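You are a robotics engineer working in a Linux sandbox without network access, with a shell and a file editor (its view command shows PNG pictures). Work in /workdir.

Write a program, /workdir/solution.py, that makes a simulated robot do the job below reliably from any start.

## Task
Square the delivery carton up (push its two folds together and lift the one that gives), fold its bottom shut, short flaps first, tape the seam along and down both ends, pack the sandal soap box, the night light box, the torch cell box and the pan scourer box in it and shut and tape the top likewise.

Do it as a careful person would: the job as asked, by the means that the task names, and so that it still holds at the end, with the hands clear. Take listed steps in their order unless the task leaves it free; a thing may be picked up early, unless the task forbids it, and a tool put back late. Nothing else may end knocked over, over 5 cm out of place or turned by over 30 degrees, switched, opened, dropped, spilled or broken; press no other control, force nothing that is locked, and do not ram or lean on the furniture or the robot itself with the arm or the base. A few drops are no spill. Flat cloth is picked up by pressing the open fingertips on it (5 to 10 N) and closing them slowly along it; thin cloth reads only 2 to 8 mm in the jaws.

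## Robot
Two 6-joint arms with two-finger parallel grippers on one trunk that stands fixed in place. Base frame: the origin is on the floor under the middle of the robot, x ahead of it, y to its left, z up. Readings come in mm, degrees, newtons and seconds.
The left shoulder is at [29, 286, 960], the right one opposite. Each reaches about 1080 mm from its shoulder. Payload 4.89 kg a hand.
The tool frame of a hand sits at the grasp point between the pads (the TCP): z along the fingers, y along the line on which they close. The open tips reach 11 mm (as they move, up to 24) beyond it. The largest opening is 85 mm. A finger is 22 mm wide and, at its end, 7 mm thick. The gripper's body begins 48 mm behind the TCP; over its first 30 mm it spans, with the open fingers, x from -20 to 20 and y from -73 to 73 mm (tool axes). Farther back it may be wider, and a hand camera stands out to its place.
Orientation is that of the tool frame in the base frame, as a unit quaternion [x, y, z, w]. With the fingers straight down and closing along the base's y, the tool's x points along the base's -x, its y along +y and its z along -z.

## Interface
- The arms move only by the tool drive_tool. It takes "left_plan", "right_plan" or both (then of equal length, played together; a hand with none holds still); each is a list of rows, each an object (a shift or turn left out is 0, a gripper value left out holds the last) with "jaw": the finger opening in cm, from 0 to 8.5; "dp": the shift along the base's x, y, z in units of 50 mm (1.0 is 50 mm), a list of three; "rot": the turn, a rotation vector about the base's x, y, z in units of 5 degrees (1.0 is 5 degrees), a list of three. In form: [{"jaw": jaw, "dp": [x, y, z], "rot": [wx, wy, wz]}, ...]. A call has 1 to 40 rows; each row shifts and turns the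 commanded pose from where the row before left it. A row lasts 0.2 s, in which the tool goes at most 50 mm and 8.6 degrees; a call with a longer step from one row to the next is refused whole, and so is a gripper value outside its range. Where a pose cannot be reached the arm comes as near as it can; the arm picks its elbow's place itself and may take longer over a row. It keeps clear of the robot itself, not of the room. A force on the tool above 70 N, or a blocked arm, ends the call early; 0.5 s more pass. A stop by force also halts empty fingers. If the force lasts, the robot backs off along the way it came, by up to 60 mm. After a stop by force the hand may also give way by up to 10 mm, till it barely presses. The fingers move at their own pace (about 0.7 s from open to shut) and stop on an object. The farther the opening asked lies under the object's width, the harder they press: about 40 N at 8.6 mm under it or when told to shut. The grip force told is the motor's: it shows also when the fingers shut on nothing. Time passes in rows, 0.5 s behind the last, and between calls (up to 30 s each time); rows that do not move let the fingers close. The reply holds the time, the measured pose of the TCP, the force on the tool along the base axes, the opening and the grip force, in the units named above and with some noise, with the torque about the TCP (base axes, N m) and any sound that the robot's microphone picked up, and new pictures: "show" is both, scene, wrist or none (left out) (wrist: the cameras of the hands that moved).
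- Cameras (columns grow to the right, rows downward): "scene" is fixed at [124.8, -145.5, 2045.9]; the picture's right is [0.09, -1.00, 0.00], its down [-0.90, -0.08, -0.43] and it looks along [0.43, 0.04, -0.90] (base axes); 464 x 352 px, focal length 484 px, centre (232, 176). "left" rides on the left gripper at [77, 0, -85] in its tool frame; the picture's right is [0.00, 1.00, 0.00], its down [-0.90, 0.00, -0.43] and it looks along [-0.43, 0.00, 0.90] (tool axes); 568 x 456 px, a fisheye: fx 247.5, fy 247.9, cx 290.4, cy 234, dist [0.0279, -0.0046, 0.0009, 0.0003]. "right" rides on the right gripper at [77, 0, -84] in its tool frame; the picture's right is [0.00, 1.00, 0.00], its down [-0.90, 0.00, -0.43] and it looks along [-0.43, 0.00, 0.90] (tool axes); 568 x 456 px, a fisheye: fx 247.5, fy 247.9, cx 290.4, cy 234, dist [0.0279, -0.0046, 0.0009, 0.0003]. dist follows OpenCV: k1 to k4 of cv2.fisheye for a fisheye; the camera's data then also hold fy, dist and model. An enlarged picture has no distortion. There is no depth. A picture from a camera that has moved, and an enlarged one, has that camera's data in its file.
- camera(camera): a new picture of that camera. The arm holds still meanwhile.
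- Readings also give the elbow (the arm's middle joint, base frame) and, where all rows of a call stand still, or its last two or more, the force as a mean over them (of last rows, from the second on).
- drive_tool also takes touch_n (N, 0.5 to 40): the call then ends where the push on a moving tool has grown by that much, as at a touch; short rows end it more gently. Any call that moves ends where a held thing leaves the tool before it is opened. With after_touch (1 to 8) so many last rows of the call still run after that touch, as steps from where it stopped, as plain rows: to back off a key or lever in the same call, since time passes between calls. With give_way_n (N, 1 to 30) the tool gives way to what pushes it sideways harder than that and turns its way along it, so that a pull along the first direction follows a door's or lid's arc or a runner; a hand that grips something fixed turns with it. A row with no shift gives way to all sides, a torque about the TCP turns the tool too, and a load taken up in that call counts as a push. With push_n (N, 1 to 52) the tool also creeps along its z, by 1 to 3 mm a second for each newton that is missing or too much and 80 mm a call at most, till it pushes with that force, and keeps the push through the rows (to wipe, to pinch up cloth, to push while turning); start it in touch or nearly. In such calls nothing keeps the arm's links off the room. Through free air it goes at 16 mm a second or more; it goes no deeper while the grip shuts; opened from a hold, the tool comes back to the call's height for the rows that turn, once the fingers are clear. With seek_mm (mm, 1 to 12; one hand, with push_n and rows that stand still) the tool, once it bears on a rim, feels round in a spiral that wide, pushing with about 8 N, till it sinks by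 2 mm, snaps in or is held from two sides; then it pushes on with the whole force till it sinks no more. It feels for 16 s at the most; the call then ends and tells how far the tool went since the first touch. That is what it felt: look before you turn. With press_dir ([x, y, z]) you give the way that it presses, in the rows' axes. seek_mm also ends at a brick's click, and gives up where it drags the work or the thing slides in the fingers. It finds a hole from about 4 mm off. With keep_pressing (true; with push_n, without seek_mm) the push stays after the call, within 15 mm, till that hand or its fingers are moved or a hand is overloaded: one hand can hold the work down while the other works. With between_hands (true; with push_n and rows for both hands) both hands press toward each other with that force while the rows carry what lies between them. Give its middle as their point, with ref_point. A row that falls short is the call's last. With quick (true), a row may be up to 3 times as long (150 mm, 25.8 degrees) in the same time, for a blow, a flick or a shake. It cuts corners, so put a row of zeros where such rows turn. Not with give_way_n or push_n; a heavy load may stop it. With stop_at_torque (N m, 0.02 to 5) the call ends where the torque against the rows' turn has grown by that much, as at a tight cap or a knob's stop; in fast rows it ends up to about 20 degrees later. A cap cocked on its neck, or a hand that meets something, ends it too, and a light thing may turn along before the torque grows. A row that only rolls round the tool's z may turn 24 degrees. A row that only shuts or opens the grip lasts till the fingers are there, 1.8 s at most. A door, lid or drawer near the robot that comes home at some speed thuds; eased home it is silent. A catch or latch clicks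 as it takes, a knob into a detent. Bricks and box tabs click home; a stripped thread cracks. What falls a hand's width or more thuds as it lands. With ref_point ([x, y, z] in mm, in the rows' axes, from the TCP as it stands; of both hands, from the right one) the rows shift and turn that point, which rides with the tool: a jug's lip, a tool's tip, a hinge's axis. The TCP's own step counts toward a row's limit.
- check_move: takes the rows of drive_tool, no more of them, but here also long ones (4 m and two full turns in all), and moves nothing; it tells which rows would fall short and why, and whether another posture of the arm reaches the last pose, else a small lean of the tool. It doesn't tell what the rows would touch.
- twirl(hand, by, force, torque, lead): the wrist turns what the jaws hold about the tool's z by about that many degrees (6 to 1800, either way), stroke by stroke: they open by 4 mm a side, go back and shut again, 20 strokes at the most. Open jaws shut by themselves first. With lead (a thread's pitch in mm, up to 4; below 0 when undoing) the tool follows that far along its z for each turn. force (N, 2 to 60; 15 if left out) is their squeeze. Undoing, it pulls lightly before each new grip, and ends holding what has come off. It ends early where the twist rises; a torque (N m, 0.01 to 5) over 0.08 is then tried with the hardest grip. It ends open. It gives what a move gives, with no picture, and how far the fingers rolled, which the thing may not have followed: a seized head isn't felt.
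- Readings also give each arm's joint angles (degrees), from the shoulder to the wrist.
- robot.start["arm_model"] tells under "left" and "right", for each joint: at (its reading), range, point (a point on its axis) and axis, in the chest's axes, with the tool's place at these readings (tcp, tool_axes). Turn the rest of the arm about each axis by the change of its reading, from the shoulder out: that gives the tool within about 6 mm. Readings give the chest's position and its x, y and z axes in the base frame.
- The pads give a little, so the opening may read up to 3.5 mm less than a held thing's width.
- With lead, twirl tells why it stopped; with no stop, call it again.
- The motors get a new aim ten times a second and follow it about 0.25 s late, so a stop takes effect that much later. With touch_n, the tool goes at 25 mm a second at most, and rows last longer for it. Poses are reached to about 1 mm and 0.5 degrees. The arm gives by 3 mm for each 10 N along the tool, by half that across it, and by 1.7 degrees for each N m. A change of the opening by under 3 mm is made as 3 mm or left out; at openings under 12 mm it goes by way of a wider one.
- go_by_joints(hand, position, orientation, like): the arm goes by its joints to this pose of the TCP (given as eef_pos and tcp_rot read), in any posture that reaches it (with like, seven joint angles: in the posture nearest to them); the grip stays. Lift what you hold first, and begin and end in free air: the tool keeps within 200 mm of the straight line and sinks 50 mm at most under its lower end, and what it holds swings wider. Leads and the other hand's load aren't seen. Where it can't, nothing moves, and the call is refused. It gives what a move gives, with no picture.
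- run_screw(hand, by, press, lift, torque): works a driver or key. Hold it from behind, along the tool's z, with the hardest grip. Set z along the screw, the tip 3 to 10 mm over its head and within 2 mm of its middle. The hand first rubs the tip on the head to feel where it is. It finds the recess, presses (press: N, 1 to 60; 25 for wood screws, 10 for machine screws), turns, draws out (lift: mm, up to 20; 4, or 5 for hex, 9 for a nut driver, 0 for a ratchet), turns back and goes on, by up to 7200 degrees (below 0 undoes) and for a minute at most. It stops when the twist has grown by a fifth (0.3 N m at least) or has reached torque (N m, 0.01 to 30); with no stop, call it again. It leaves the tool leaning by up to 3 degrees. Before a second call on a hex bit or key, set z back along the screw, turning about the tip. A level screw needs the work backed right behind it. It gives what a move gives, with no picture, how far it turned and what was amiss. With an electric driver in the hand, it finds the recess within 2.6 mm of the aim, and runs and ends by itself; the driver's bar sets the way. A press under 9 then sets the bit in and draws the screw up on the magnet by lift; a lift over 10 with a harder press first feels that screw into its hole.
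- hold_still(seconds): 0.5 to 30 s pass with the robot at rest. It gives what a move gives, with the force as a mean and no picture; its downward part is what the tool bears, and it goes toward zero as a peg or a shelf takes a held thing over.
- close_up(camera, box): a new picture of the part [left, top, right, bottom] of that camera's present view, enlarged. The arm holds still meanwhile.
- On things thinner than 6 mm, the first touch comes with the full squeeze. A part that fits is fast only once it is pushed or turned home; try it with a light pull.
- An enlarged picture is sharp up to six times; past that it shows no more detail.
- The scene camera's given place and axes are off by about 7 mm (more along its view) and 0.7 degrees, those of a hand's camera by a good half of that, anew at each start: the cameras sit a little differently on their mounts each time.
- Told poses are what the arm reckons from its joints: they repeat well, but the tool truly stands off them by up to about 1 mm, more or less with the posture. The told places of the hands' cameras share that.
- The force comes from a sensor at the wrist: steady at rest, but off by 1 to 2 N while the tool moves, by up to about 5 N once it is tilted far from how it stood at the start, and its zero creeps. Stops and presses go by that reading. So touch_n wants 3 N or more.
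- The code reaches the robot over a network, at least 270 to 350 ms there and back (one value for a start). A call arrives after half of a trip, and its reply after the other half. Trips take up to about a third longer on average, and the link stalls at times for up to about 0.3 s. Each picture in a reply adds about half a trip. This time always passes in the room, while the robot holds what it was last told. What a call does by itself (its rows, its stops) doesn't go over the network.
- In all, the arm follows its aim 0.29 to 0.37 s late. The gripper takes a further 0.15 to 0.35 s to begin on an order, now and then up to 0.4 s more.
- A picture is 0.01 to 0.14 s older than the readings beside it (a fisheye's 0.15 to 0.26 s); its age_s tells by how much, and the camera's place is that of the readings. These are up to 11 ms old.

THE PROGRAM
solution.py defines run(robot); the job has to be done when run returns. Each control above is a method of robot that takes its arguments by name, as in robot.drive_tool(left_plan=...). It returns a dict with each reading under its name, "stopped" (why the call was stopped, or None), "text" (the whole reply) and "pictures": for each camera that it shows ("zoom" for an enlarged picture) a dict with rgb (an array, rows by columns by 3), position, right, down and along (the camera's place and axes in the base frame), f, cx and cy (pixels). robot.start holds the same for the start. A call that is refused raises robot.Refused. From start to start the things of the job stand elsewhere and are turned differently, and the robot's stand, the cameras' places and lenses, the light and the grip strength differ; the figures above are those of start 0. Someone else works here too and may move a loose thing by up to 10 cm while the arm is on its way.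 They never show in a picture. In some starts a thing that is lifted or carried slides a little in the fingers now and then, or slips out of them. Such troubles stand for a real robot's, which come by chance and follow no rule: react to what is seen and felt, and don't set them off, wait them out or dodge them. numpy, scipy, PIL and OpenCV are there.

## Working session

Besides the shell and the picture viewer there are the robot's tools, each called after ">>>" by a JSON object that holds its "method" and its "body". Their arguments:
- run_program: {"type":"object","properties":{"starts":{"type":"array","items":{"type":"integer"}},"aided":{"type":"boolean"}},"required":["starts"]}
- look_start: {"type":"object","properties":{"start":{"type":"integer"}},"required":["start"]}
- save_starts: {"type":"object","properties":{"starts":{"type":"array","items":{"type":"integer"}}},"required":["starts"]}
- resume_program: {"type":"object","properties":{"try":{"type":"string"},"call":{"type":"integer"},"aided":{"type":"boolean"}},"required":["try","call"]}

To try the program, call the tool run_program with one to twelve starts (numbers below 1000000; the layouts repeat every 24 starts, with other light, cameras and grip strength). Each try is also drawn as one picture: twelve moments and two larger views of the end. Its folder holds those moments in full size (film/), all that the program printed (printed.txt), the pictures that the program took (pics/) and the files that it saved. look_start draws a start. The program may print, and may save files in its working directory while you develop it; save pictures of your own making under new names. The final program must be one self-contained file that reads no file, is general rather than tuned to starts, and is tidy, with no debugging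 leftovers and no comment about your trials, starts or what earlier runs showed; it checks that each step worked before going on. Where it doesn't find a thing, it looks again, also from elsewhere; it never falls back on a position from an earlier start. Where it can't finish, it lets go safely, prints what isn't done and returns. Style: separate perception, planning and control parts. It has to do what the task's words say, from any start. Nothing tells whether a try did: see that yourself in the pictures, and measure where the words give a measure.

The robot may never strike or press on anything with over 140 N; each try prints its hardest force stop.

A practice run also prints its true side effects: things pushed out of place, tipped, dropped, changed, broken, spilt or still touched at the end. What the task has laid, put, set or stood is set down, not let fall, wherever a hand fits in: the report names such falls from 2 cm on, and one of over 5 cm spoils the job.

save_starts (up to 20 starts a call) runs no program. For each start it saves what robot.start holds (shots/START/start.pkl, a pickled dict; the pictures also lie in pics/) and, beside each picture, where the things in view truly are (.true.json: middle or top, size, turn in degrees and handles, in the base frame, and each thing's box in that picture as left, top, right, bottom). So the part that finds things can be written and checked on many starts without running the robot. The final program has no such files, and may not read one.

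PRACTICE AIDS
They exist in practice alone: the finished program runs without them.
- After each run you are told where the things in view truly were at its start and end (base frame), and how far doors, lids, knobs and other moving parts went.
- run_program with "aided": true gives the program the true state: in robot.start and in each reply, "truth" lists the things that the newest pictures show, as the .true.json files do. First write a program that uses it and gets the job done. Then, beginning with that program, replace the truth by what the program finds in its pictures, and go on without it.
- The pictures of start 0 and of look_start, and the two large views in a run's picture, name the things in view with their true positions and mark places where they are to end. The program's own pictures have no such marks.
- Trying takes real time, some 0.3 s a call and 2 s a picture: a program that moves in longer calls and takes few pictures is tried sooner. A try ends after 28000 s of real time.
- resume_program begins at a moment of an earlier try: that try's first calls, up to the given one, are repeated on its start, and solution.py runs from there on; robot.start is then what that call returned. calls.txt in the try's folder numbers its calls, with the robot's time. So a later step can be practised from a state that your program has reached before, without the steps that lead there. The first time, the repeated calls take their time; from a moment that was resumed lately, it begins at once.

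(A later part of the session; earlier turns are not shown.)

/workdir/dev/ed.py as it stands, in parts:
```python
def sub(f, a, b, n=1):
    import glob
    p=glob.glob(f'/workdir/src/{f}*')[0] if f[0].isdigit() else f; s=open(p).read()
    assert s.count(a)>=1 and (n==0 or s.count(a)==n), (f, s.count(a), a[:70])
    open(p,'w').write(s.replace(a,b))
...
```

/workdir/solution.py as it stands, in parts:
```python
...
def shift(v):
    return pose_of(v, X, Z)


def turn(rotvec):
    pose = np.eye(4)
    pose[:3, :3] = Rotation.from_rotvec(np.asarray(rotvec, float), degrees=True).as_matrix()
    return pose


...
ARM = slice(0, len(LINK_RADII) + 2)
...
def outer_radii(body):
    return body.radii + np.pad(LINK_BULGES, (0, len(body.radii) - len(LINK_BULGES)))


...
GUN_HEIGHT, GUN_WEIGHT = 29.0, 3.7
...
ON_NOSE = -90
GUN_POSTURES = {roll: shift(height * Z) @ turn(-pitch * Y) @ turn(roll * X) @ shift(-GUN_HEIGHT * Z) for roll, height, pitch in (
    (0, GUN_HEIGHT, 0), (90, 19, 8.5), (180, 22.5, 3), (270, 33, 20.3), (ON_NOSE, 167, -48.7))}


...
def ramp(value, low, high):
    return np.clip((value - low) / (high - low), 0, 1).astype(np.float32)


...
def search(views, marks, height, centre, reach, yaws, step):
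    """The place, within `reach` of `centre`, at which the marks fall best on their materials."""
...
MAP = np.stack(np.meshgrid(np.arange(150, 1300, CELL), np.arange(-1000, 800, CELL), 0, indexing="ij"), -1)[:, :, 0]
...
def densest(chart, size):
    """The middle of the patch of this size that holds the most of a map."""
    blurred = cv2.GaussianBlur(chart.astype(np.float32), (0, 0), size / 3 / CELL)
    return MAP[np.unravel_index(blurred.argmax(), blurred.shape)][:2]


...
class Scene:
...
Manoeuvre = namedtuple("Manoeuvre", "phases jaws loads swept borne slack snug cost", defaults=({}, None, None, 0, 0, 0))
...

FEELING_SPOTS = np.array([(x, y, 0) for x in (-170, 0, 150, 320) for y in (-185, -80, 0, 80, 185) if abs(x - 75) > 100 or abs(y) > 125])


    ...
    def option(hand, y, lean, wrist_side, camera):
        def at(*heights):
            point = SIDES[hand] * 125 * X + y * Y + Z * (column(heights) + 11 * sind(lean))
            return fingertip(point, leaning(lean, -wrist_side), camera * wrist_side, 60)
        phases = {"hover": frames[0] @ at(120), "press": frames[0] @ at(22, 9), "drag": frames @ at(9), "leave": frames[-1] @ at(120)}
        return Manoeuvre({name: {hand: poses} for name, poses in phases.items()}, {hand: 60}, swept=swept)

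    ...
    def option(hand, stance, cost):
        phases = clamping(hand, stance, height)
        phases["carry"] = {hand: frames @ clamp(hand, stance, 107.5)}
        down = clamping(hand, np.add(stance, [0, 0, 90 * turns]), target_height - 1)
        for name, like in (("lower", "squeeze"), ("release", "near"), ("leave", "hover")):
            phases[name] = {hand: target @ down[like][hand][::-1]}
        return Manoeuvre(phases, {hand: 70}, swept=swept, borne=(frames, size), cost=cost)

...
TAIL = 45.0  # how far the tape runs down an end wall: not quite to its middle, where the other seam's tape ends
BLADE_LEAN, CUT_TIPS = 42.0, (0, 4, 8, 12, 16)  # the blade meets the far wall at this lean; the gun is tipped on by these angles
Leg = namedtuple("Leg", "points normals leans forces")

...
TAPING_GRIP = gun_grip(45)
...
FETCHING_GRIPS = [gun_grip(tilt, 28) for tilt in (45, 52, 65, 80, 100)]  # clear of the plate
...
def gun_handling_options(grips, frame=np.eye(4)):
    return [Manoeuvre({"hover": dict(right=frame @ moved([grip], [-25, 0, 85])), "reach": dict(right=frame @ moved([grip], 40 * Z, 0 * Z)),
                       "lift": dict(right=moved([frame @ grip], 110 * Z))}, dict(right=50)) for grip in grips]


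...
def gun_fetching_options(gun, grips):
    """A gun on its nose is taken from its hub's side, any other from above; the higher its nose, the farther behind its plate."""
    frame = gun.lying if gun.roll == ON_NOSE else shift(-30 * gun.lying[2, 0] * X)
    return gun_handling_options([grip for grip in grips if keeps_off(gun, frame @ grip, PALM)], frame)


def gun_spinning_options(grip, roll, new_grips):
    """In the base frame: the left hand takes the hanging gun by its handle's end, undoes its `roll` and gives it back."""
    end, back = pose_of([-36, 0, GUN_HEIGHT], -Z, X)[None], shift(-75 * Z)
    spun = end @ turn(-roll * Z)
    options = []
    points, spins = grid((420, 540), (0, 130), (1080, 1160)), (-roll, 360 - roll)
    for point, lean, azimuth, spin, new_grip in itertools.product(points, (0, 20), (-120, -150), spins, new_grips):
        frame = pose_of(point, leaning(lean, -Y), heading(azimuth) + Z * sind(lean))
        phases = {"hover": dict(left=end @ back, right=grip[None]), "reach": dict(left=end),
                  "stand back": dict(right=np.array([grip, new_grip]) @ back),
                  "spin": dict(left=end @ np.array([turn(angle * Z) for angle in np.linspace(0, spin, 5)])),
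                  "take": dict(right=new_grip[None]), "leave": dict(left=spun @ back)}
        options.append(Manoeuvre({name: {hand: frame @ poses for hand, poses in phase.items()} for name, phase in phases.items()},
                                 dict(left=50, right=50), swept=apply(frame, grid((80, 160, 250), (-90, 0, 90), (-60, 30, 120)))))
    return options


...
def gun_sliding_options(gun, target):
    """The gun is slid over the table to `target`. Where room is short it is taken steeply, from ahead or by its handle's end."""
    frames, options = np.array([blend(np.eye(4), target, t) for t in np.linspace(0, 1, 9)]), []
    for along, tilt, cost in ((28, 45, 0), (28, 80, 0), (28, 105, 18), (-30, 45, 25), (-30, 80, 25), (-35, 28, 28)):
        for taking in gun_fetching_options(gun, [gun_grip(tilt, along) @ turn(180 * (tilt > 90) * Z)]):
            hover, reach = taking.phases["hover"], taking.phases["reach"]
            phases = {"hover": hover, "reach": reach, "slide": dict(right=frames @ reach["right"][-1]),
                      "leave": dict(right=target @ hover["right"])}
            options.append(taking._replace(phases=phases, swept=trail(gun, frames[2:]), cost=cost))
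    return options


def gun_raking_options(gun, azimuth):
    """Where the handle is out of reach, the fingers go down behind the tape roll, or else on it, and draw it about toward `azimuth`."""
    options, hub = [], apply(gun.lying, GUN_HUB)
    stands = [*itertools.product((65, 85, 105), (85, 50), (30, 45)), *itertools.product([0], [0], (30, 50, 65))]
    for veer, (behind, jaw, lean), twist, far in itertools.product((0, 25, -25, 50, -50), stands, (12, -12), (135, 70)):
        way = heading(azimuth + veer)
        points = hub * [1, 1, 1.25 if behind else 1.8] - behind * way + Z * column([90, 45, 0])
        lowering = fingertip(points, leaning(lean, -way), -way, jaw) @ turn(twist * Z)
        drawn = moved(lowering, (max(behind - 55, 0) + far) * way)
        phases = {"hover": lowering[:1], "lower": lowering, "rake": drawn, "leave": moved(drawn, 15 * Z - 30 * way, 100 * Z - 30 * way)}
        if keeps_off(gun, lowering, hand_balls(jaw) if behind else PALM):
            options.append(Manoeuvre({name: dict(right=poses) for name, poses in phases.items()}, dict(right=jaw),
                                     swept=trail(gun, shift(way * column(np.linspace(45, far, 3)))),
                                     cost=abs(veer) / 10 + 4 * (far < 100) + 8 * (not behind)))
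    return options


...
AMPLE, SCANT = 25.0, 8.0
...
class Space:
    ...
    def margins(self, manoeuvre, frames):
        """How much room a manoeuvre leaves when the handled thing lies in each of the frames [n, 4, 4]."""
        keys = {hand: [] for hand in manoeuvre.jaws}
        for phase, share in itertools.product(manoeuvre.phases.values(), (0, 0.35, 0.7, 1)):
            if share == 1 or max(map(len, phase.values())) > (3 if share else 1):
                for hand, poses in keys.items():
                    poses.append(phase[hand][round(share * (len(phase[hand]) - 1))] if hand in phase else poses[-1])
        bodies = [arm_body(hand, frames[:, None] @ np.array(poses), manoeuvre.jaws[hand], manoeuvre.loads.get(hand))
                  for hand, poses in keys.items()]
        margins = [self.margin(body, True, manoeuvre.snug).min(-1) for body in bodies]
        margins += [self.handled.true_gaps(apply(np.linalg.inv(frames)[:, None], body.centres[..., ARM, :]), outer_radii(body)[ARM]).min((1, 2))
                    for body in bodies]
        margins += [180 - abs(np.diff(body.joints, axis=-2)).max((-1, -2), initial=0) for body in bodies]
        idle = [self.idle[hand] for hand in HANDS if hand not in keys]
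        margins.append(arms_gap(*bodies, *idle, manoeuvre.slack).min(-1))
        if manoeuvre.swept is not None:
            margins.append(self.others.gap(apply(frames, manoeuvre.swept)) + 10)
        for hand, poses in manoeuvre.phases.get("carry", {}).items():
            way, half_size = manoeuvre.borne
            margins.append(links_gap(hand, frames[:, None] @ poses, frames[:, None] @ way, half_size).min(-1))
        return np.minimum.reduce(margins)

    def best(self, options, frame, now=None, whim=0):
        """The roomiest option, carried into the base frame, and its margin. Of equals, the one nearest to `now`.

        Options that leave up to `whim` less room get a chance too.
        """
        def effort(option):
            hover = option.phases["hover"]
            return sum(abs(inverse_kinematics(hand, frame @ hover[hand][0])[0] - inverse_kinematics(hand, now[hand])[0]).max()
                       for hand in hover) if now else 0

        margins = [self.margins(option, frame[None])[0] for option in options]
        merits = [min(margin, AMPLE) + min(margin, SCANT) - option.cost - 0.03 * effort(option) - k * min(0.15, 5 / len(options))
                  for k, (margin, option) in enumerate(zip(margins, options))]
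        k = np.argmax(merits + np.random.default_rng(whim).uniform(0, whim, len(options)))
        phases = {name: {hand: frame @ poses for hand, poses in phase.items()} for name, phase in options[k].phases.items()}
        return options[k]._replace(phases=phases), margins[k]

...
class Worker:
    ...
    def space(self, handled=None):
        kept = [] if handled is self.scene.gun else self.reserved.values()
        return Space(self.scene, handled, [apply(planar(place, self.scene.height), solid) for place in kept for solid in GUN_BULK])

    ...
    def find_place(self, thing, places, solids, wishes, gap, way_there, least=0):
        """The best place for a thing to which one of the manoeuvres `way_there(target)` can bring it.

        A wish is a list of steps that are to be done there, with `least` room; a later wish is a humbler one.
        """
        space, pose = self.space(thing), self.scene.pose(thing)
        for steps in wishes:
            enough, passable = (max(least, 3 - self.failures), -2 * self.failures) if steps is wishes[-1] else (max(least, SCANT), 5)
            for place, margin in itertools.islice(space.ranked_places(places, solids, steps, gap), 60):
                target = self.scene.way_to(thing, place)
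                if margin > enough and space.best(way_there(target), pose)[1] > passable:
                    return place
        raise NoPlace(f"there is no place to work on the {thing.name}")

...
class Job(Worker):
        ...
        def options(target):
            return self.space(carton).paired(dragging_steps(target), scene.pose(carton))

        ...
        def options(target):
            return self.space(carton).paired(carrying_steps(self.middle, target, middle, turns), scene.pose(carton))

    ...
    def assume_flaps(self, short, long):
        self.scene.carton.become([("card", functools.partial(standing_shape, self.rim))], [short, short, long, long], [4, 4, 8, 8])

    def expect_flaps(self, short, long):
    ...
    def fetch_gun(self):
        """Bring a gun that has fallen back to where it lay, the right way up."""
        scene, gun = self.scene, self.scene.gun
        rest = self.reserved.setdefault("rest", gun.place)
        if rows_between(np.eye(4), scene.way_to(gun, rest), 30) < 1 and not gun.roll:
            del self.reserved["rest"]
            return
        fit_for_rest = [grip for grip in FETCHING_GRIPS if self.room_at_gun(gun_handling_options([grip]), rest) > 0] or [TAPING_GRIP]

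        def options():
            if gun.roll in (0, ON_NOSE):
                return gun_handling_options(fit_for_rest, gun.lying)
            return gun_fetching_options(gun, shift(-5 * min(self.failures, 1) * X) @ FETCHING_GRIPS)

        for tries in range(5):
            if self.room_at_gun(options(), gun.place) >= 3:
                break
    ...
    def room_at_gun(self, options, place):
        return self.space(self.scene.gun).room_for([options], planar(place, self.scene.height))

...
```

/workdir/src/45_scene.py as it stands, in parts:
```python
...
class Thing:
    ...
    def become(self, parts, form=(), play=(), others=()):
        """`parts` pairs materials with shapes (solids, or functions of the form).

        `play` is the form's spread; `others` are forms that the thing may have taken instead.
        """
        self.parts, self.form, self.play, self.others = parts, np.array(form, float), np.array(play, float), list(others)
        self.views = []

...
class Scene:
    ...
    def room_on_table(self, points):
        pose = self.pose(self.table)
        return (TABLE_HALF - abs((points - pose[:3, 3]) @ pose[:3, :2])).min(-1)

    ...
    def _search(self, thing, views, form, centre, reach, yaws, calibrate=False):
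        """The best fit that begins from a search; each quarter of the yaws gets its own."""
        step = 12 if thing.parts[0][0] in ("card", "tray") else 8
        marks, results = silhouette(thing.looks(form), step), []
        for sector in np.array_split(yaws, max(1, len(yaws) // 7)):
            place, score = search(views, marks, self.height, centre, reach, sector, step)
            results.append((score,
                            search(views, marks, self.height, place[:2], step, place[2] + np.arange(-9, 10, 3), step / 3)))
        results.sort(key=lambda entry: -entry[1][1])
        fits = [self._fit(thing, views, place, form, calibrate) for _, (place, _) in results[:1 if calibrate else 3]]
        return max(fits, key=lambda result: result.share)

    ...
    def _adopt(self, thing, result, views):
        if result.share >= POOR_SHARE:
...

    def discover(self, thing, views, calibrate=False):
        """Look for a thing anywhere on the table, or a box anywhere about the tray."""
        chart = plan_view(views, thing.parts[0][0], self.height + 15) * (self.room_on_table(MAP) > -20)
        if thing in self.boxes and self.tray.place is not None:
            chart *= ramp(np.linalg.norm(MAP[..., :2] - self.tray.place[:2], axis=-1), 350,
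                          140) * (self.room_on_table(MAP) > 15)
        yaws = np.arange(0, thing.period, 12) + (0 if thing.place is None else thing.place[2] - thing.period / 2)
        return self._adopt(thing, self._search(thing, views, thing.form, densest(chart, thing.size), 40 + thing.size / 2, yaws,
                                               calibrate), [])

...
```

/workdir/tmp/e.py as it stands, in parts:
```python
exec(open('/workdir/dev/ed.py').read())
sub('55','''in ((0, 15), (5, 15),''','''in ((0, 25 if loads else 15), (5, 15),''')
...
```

```bash
cd /workdir; python3 - <<'E'
exec(open('/workdir/dev/ed.py').read())
sub('30','''GUN_POSTURES = {roll: shift(height * Z) @ turn(-pitch * Y) @ turn(roll * X) @ shift(-GUN_HEIGHT * Z)
                for roll, height, pitch in (
    (0, GUN_HEIGHT, 0), (90, 19, 8.5), (180, 22.5, 3), (270, 33, 20.3), (ON_NOSE, 167, -48.7))}''','''GUN_POSTURES = {roll: shift(height * Z) @ turn(-pitch * Y) @ turn(roll * X) @ shift(-GUN_HEIGHT * Z)
                for roll, height, pitch in ((0, GUN_HEIGHT, 0), (90, 19, 8.5), (180, 22.5, 3), (270, 33, 20.3),
                                            (ON_NOSE, 167, -48.7))}''')
sub('45','''            results.append((score,
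                            search(views, marks, self.height, place[:2], step, place[2] + np.arange(-9, 10, 3), step / 3)))''','''            finer = search(views, marks, self.height, place[:2], step, place[2] + np.arange(-9, 10, 3), step / 3)
            results.append((score, finer))''')
sub('45','''            chart *= ramp(np.linalg.norm(MAP[..., :2] - self.tray.place[:2], axis=-1), 350,
                          140) * (self.room_on_table(MAP) > 15)''','''            from_tray = np.linalg.norm(MAP[..., :2] - self.tray.place[:2], axis=-1)
            chart *= ramp(from_tray, 350, 140) * (self.room_on_table(MAP) > 15)''')
sub('45','''        return self._adopt(thing, self._search(thing, views, thing.form, densest(chart, thing.size), 40 + thing.size / 2, yaws,
                                               calibrate), [])''','''        found = self._search(thing, views, thing.form, densest(chart, thing.size), 40 + thing.size / 2, yaws, calibrate)
        return self._adopt(thing, found, [])''')
sub('50','''FEELING_SPOTS = np.array([(x, y, 0)
                          for x in (-170, 0, 150, 320) for y in (-185, -80, 0, 80, 185) if abs(x - 75) > 100 or abs(y) > 125])''','''FEELING_SPOTS = np.array([(x, y, 0) for x in (-170, 0, 150, 320) for y in (-185, -80, 0, 80, 185)
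                          if abs(x - 75) > 100 or abs(y) > 125])''')
sub('50','''BLADE_LEAN, CUT_TIPS = 42.0, (0, 4, 8, 12,
                              16)  # the blade meets the far wall at this lean; the gun is tipped on by these angles''','''BLADE_LEAN = 42.0  # at which the blade meets the far wall
CUT_TIPS = (0, 4, 8, 12, 16)  # by which the gun is tipped on from there''')
sub('50','''"""A gun on its nose is taken from its hub's side, any other from above; the higher its nose, the farther behind its plate."""''','''"""A gun on its nose is taken from its hub's side, any other from above; the higher its nose, the farther back."""''')
sub('50','''        options.append(Manoeuvre({name: {hand: frame @ poses for hand, poses in phase.items()}
                                  for name, phase in phases.items()},
                                 dict(left=50, right=50),
''','''        options.append(Manoeuvre({name: {hand: frame @ poses for hand, poses in phase.items()}
                                  for name, phase in phases.items()}, dict(left=50, right=50),
''')
sub('50','''"""The gun is slid over the table to `target`. Where room is short it is taken steeply, from ahead or by its handle's end."""''','''"""The gun is slid to `target`. Where room is short it is taken steeply, from ahead or by its handle's end."""''')
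sub('50','''"""Where the handle is out of reach, the fingers go down behind the tape roll, or else on it, and draw it about toward `azimuth`."""''','''"""Where the handle is out of reach, the fingers go down behind the tape roll, or on it, and draw it toward `azimuth`."""''')
sub('55','''        merits = [min(margin, AMPLE)
                  + min(margin, SCANT) - option.cost - 0.03 * effort(option) - k * min(0.15, 5 / len(options))
                  for k''','''        merits = [min(margin, AMPLE) + min(margin, SCANT) - option.cost - 0.03 * effort(option)
                  - k * min(0.15, 5 / len(options)) for k''')
sub('55','''                                           outer_radii(body)[ARM]).min((1, 2))
                    for body in bodies]''','''                                           outer_radii(body)[ARM]).min((1, 2)) for body in bodies]''')
sub('70','''            enough, passable = (max(least, 3 - self.failures),
                                -2 * self.failures) if steps is wishes[-1] else (max(least, SCANT), 5)
''','''            enough, passable = (3 - self.failures, -2 * self.failures) if steps is wishes[-1] else (SCANT, 5)
''')
sub('70','if margin > enough and space.best','if margin > max(least, enough) and space.best')
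sub('70','''        self.scene.carton.become([("card", functools.partial(standing_shape, self.rim))], [short, short, long, long],
                                 [4, 4, 8, 8])''','''        shape = functools.partial(standing_shape, self.rim)
        self.scene.carton.become([("card", shape)], [short, short, long, long], [4, 4, 8, 8])''')
sub('70','''        fit_for_rest = [grip for grip in FETCHING_GRIPS if self.room_at_gun(gun_handling_options([grip]),
                                                                            rest) > 0] or [TAPING_GRIP]''','''        fit_for_rest = [grip for grip in FETCHING_GRIPS
                        if self.room_at_gun(gun_handling_options([grip]), rest) > 0] or [TAPING_GRIP]''')
E
dev/mk.sh; python3 -m pyflakes solution.py 2>&1 | head; OMP_NUM_THREADS=1 python3 dev/dry.py 15 -q & OMP_NUM_THREADS=1 python3 dev/surveys.py 3 30; wait; sed -n 60,240p src/45_scene.py
```

```text
2658 solution.py
python3.13: No module named pyflakes
26 [] h735 w [0.17, 0.19, 0.18] err 0.0 carto=0.9 tray=0.62 tape =0.92 torch=0.54 sanda=0.79 night=0.82 pan s=0.97
65 [] h739 w [0.12, 0.16, 0.14] err 0.0 carto=0.91 tray=0.88 tape =0.9 torch=0.88 sanda=0.86 night=0.73 pan s=0.95
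15 ok t889 calls245 pics78 cpu33 GUN[40,-80,15] squa[427,-229,-93] stan[402,-129,-20] lay [427,-179,-80] set [502,-229,-50] {}
106 [] h739 w [0.12, 0.2, 0.17] err 0.0 carto=0.93 tray=0.84 tape =0.92 torch=0.85 sanda=0.77 night=0.88 pan s=1.0
        self.balls = np.column_stack([apply(self.lying, GUN_BALLS[:, :3]), GUN_BALLS[:, 3]])
        looks = ROLLED_GUN_LOOKS if roll else GUN_LOOKS
        self.become([(material, [apply(self.lying, solid) for solid in solids]) for material, solids in looks])


class Scene:
    """The table and the things on it."""

    def __init__(self):
        self.height = None
        self.carton = Thing("carton", [("card", tube_shape(FLAT))], 200)
        self.gun = Gun()
        self.tray = Thing("tray", [("tray", TRAY)], 200)
        self.leaflet = Thing("leaflet", bulk=LEAFLET)
        self.table = Thing("table", bulk=WALL_AND_SHELF)
        self.boxes = [Box(goods) for goods in GOODS]

    def things(self):
        things = (self.carton, self.gun, self.tray, self.leaflet, self.table, *self.boxes)
        return [thing for thing in things if thing.place is not None]

    def pose(self, thing):
        return planar(thing.place, self.height)

    def way_to(self, thing, place):
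        """A place as a pose in a thing's frame."""
        return np.linalg.inv(self.pose(thing)) @ planar(place, self.height)

    def room_on_table(self, points):
        pose = self.pose(self.table)
        return (TABLE_HALF - abs((points - pose[:3, 3]) @ pose[:3, :2])).min(-1)

    def _fit(self, thing, views, place, form, calibrate=False):
        parts = [(material, placed(shape, self.height)) for material, shape in thing.parts]
        return fit(views, parts, np.r_[place, form], np.r_[25, 25, 12, thing.play], calibrate=calibrate)

    def _search(self, thing, views, form, centre, reach, yaws, calibrate=False):
        """The best fit that begins from a search; each quarter of the yaws gets its own."""
        step = 12 if thing.parts[0][0] in ("card", "tray") else 8
        marks, results = silhouette(thing.looks(form), step), []
        for sector in np.array_split(yaws, max(1, len(yaws) // 7)):
            place, score = search(views, marks, self.height, centre, reach, sector, step)
            finer = search(views, marks, self.height, place[:2], step, place[2] + np.arange(-9, 10, 3), step / 3)
            results.append((score, finer))
        results.sort(key=lambda entry: -entry[1][1])
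        fits = [self._fit(thing, views, place, form, calibrate) for _, (place, _) in results[:1 if calibrate else 3]]
        return max(fits, key=lambda result: result.share)

    def _locate(self, thing, views):
        """The best fit near where a thing was, and how far its rim would have moved."""
        result = self._fit(thing, views, thing.place, thing.form)
        for form in [thing.form] + thing.others:
            if result.share < GOOD_SHARE:
                elsewhere = self._search(thing, views, form, thing.place[:2], 132, thing.place[2] + np.arange(-48, 49, 12))
                result = elsewhere if elsewhere.share > result.share + 0.08 else result
        change = result.values[:3] - thing.place
        return result, np.linalg.norm(change[:2]) + thing.size / 130 * abs(change[2])

    def _adopt(self, thing, result, views):
        if result.share >= POOR_SHARE:
            thing.place, thing.form, thing.views = result.values[:3], result.values[3:], views
        return result.share >= POOR_SHARE

    def discover(self, thing, views, calibrate=False):
        """Look for a thing anywhere on the table, or a box anywhere about the tray."""
        chart = plan_view(views, thing.parts[0][0], self.height + 15) * (self.room_on_table(MAP) > -20)
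        if thing in self.boxes and self.tray.place is not None:
            from_tray = np.linalg.norm(MAP[..., :2] - self.tray.place[:2], axis=-1)
            chart *= ramp(from_tray, 350, 140) * (self.room_on_table(MAP) > 15)
        yaws = np.arange(0, thing.period, 12) + (0 if thing.place is None else thing.place[2] - thing.period / 2)
        found = self._search(thing, views, thing.form, densest(chart, thing.size), 40 + thing.size / 2, yaws, calibrate)
        return self._adopt(thing, found, [])

    def spot_gun(self, views):
        """Note roughly where the gun has tumbled to."""
        self.gun.place[:2] = densest(plan_view(views, "red", self.height + 30) * (self.room_on_table(MAP) > -20), 100)

    def rediscover(self, thing, views):
        """Look all round the spot where a thing has fallen; it may have rolled over."""
        former, results = thing.roll, {}
        for roll in thing.rolls:
            thing.lie(roll)
            results[roll] = self._search(thing, views, thing.form, thing.place[:2], 240, np.arange(0, thing.period, 12))
        roll = max(results, key=lambda roll: results[roll].share + 0.1 * (roll == 0))
        found = results[roll].share > FAIR_SHARE - 0.1 * (thing is self.gun)
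        thing.lie(roll if found else former)
        return found and self._adopt(thing, results[roll], views)

    def over_carton(self, thing):
        return (abs(self.way_to(self.carton, thing.place)[:2, 3]) < [HALF_LENGTH, HALF_WIDTH + 15]).all()

    def follow(self, thing, views):
        """Find a thing near where it was. Returns how far it has moved, or None if it is not seen."""
        result, shifted = self._locate(thing, views)
        return shifted if self._adopt(thing, result, views) else None

    def confirm(self, thing, views):
        """How far close views show a thing off where it was seen last, or None if they leave that in doubt."""
        result, shifted = self._locate(thing, views)
        if shifted > UNMOVED:
            in_full_view = thing in self.boxes and result.share >= GOOD_SHARE
            return shifted if in_full_view and self._adopt(thing, result, views) else None
        if result.share < POOR_SHARE:
            return None
        views = thing.views[:4] + views
        return shifted if self._adopt(thing, self._fit(thing, views, thing.place, thing.form), views) else None

    def glance(self, things, views):
        """Take note of those things that the views plainly show elsewhere. Returns whether there are any."""
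        gone = [thing for thing in things if self._fit(thing, views, thing.place, thing.form).share < POOR_SHARE]
        found = [(thing, *self._locate(thing, views)) for thing in gone]
        return any([self._adopt(thing, result, []) for thing, result, shifted in found
                    if shifted > 2 * UNMOVED and result.share > FAIR_SHARE and result.spread[:2].max() < 1.5])

    def survey(self, views):
        """Find the table and all things, and learn the cameras' errors from the flat carton. Returns what is missing."""
        learn_table_hue(views)
        self.height = table_height_by_sight(views)
        self.table.place = table_place(views, self.height)
        if not self.discover(self.carton, views, calibrate=True):
            return [self.carton]
        self._find_slots(views)
        result = fit(views, [("card", lambda values: placed(tube_shape(FLAT), values[3])(values[:3]))],
                     np.r_[self.carton.place, self.height], [25, 25, 12, 15], calibrate=True)
        self.carton.place, self.height = result.values[:3], result.values[3]
        self.table.place = table_place(views, self.height)
        missing = [thing for thing in (self.tray, self.gun, *self.boxes) if not self.discover(thing, views)]
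        place, score = search(views, leaflet_marks, self.height, self.table.place[:2], 400, np.arange(-170, -9, 10), 16)
        if score < 0.4:
            return missing + [self.leaflet]
        self.leaflet.place, _ = search(views, leaflet_marks, self.height, place[:2], 20, place[2] + np.arange(-8, 9, 2), 4)
        return missing

    def correct_height(self, height, views):
        """Fit the survey anew to the table's height as it was felt."""
        self.height = height
        for thing in (self.carton, self.tray, self.gun, *self.boxes):
            self._adopt(thing, self._fit(thing, views, thing.place, thing.form, calibrate=thing is self.carton), [])

    def _find_slots(self, views):
        """The flat carton's outline is the same when turned round; the slots between its upper flaps are not."""
        def darkness(place):
            slot, beside = (apply(planar(place, self.height), grid(xs, (-105, -90, -75, 75, 90, 105), [10]))
                            for xs in ((37, 40, 43), (26, 54)))
            return sum(lookup(view.light, view.project(beside)).mean() - lookup(view.light, view.project(slot)).mean()
                       for view in views)

        place = self.carton.place
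        best = max((place, place + 180 * Z + 2 * FLAT_MIDDLE * heading(place[2])), key=darkness)
        self.carton.place = np.array([*best[:2], wrap(best[2])])


def gun_in_hand(views, tool, grip):
    """The tool's pose in the frame of the gun that it holds, or None. `grip` is how it was seen last."""
    def regrip(values):
        return grip @ shift(values[:3]) @ turn(values[3:])

    parts = [("red", lambda values: [apply(tool @ np.linalg.inv(regrip(values)), solid) for solid in GUN_RED])]
    for slide, pivot in itertools.product((0, 15, -15), (0, -12, 12)):
        result = fit(views, parts, np.array([slide, 0, 0, 0, pivot, 0]), [6, 1, 6, 0.7, 4, 0.7], reaches=(14, 12, 8, 5, 3, 3))
        if result.share > POOR_SHARE:
            return regrip(result.values)
    return None


def untaped(views, frame, rim):
    """The stretches of the seam and the end walls on which no view shows a band unlike the card beside it."""
    end, top = HALF_LENGTH + CARD / 2, rim + CARD / 2
    stretches = {"the seam": (grid(np.arange(-100, 101, 20), [0], [top]), Z),
                 "the left end": (grid([-end], [0], top - np.array([10, 22, 34])), -X),
                 "the right end": (grid([end], [0], top - np.array([10, 22, 34])), X)}
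    bare = []
    for name, (points, normal) in stretches.items():
        contrasts = []
        for view in views:
            if unit(view.pose()[:3, 3] - apply(frame, points).mean(0)) @ frame[:3, :3] @ normal > 0.1:
                colours = view.colours(apply(frame, points[:, None] + Y * column([-10, 10, -42, 42])))[..., :3]
                colours[..., 2] = 0.3 * np.log(colours[..., 2] + 0.02)
                contrasts.append(np.linalg.norm(colours[:, :2] - colours[:, 2:], axis=-1))
        if contrasts and (np.max(contrasts, axis=0).min(-1) < 0.06).mean() > 0.15:
            bare.append(name)
```

```bash
cd /workdir; cp -r src tmp/src_068
```

```text
(no output)
```

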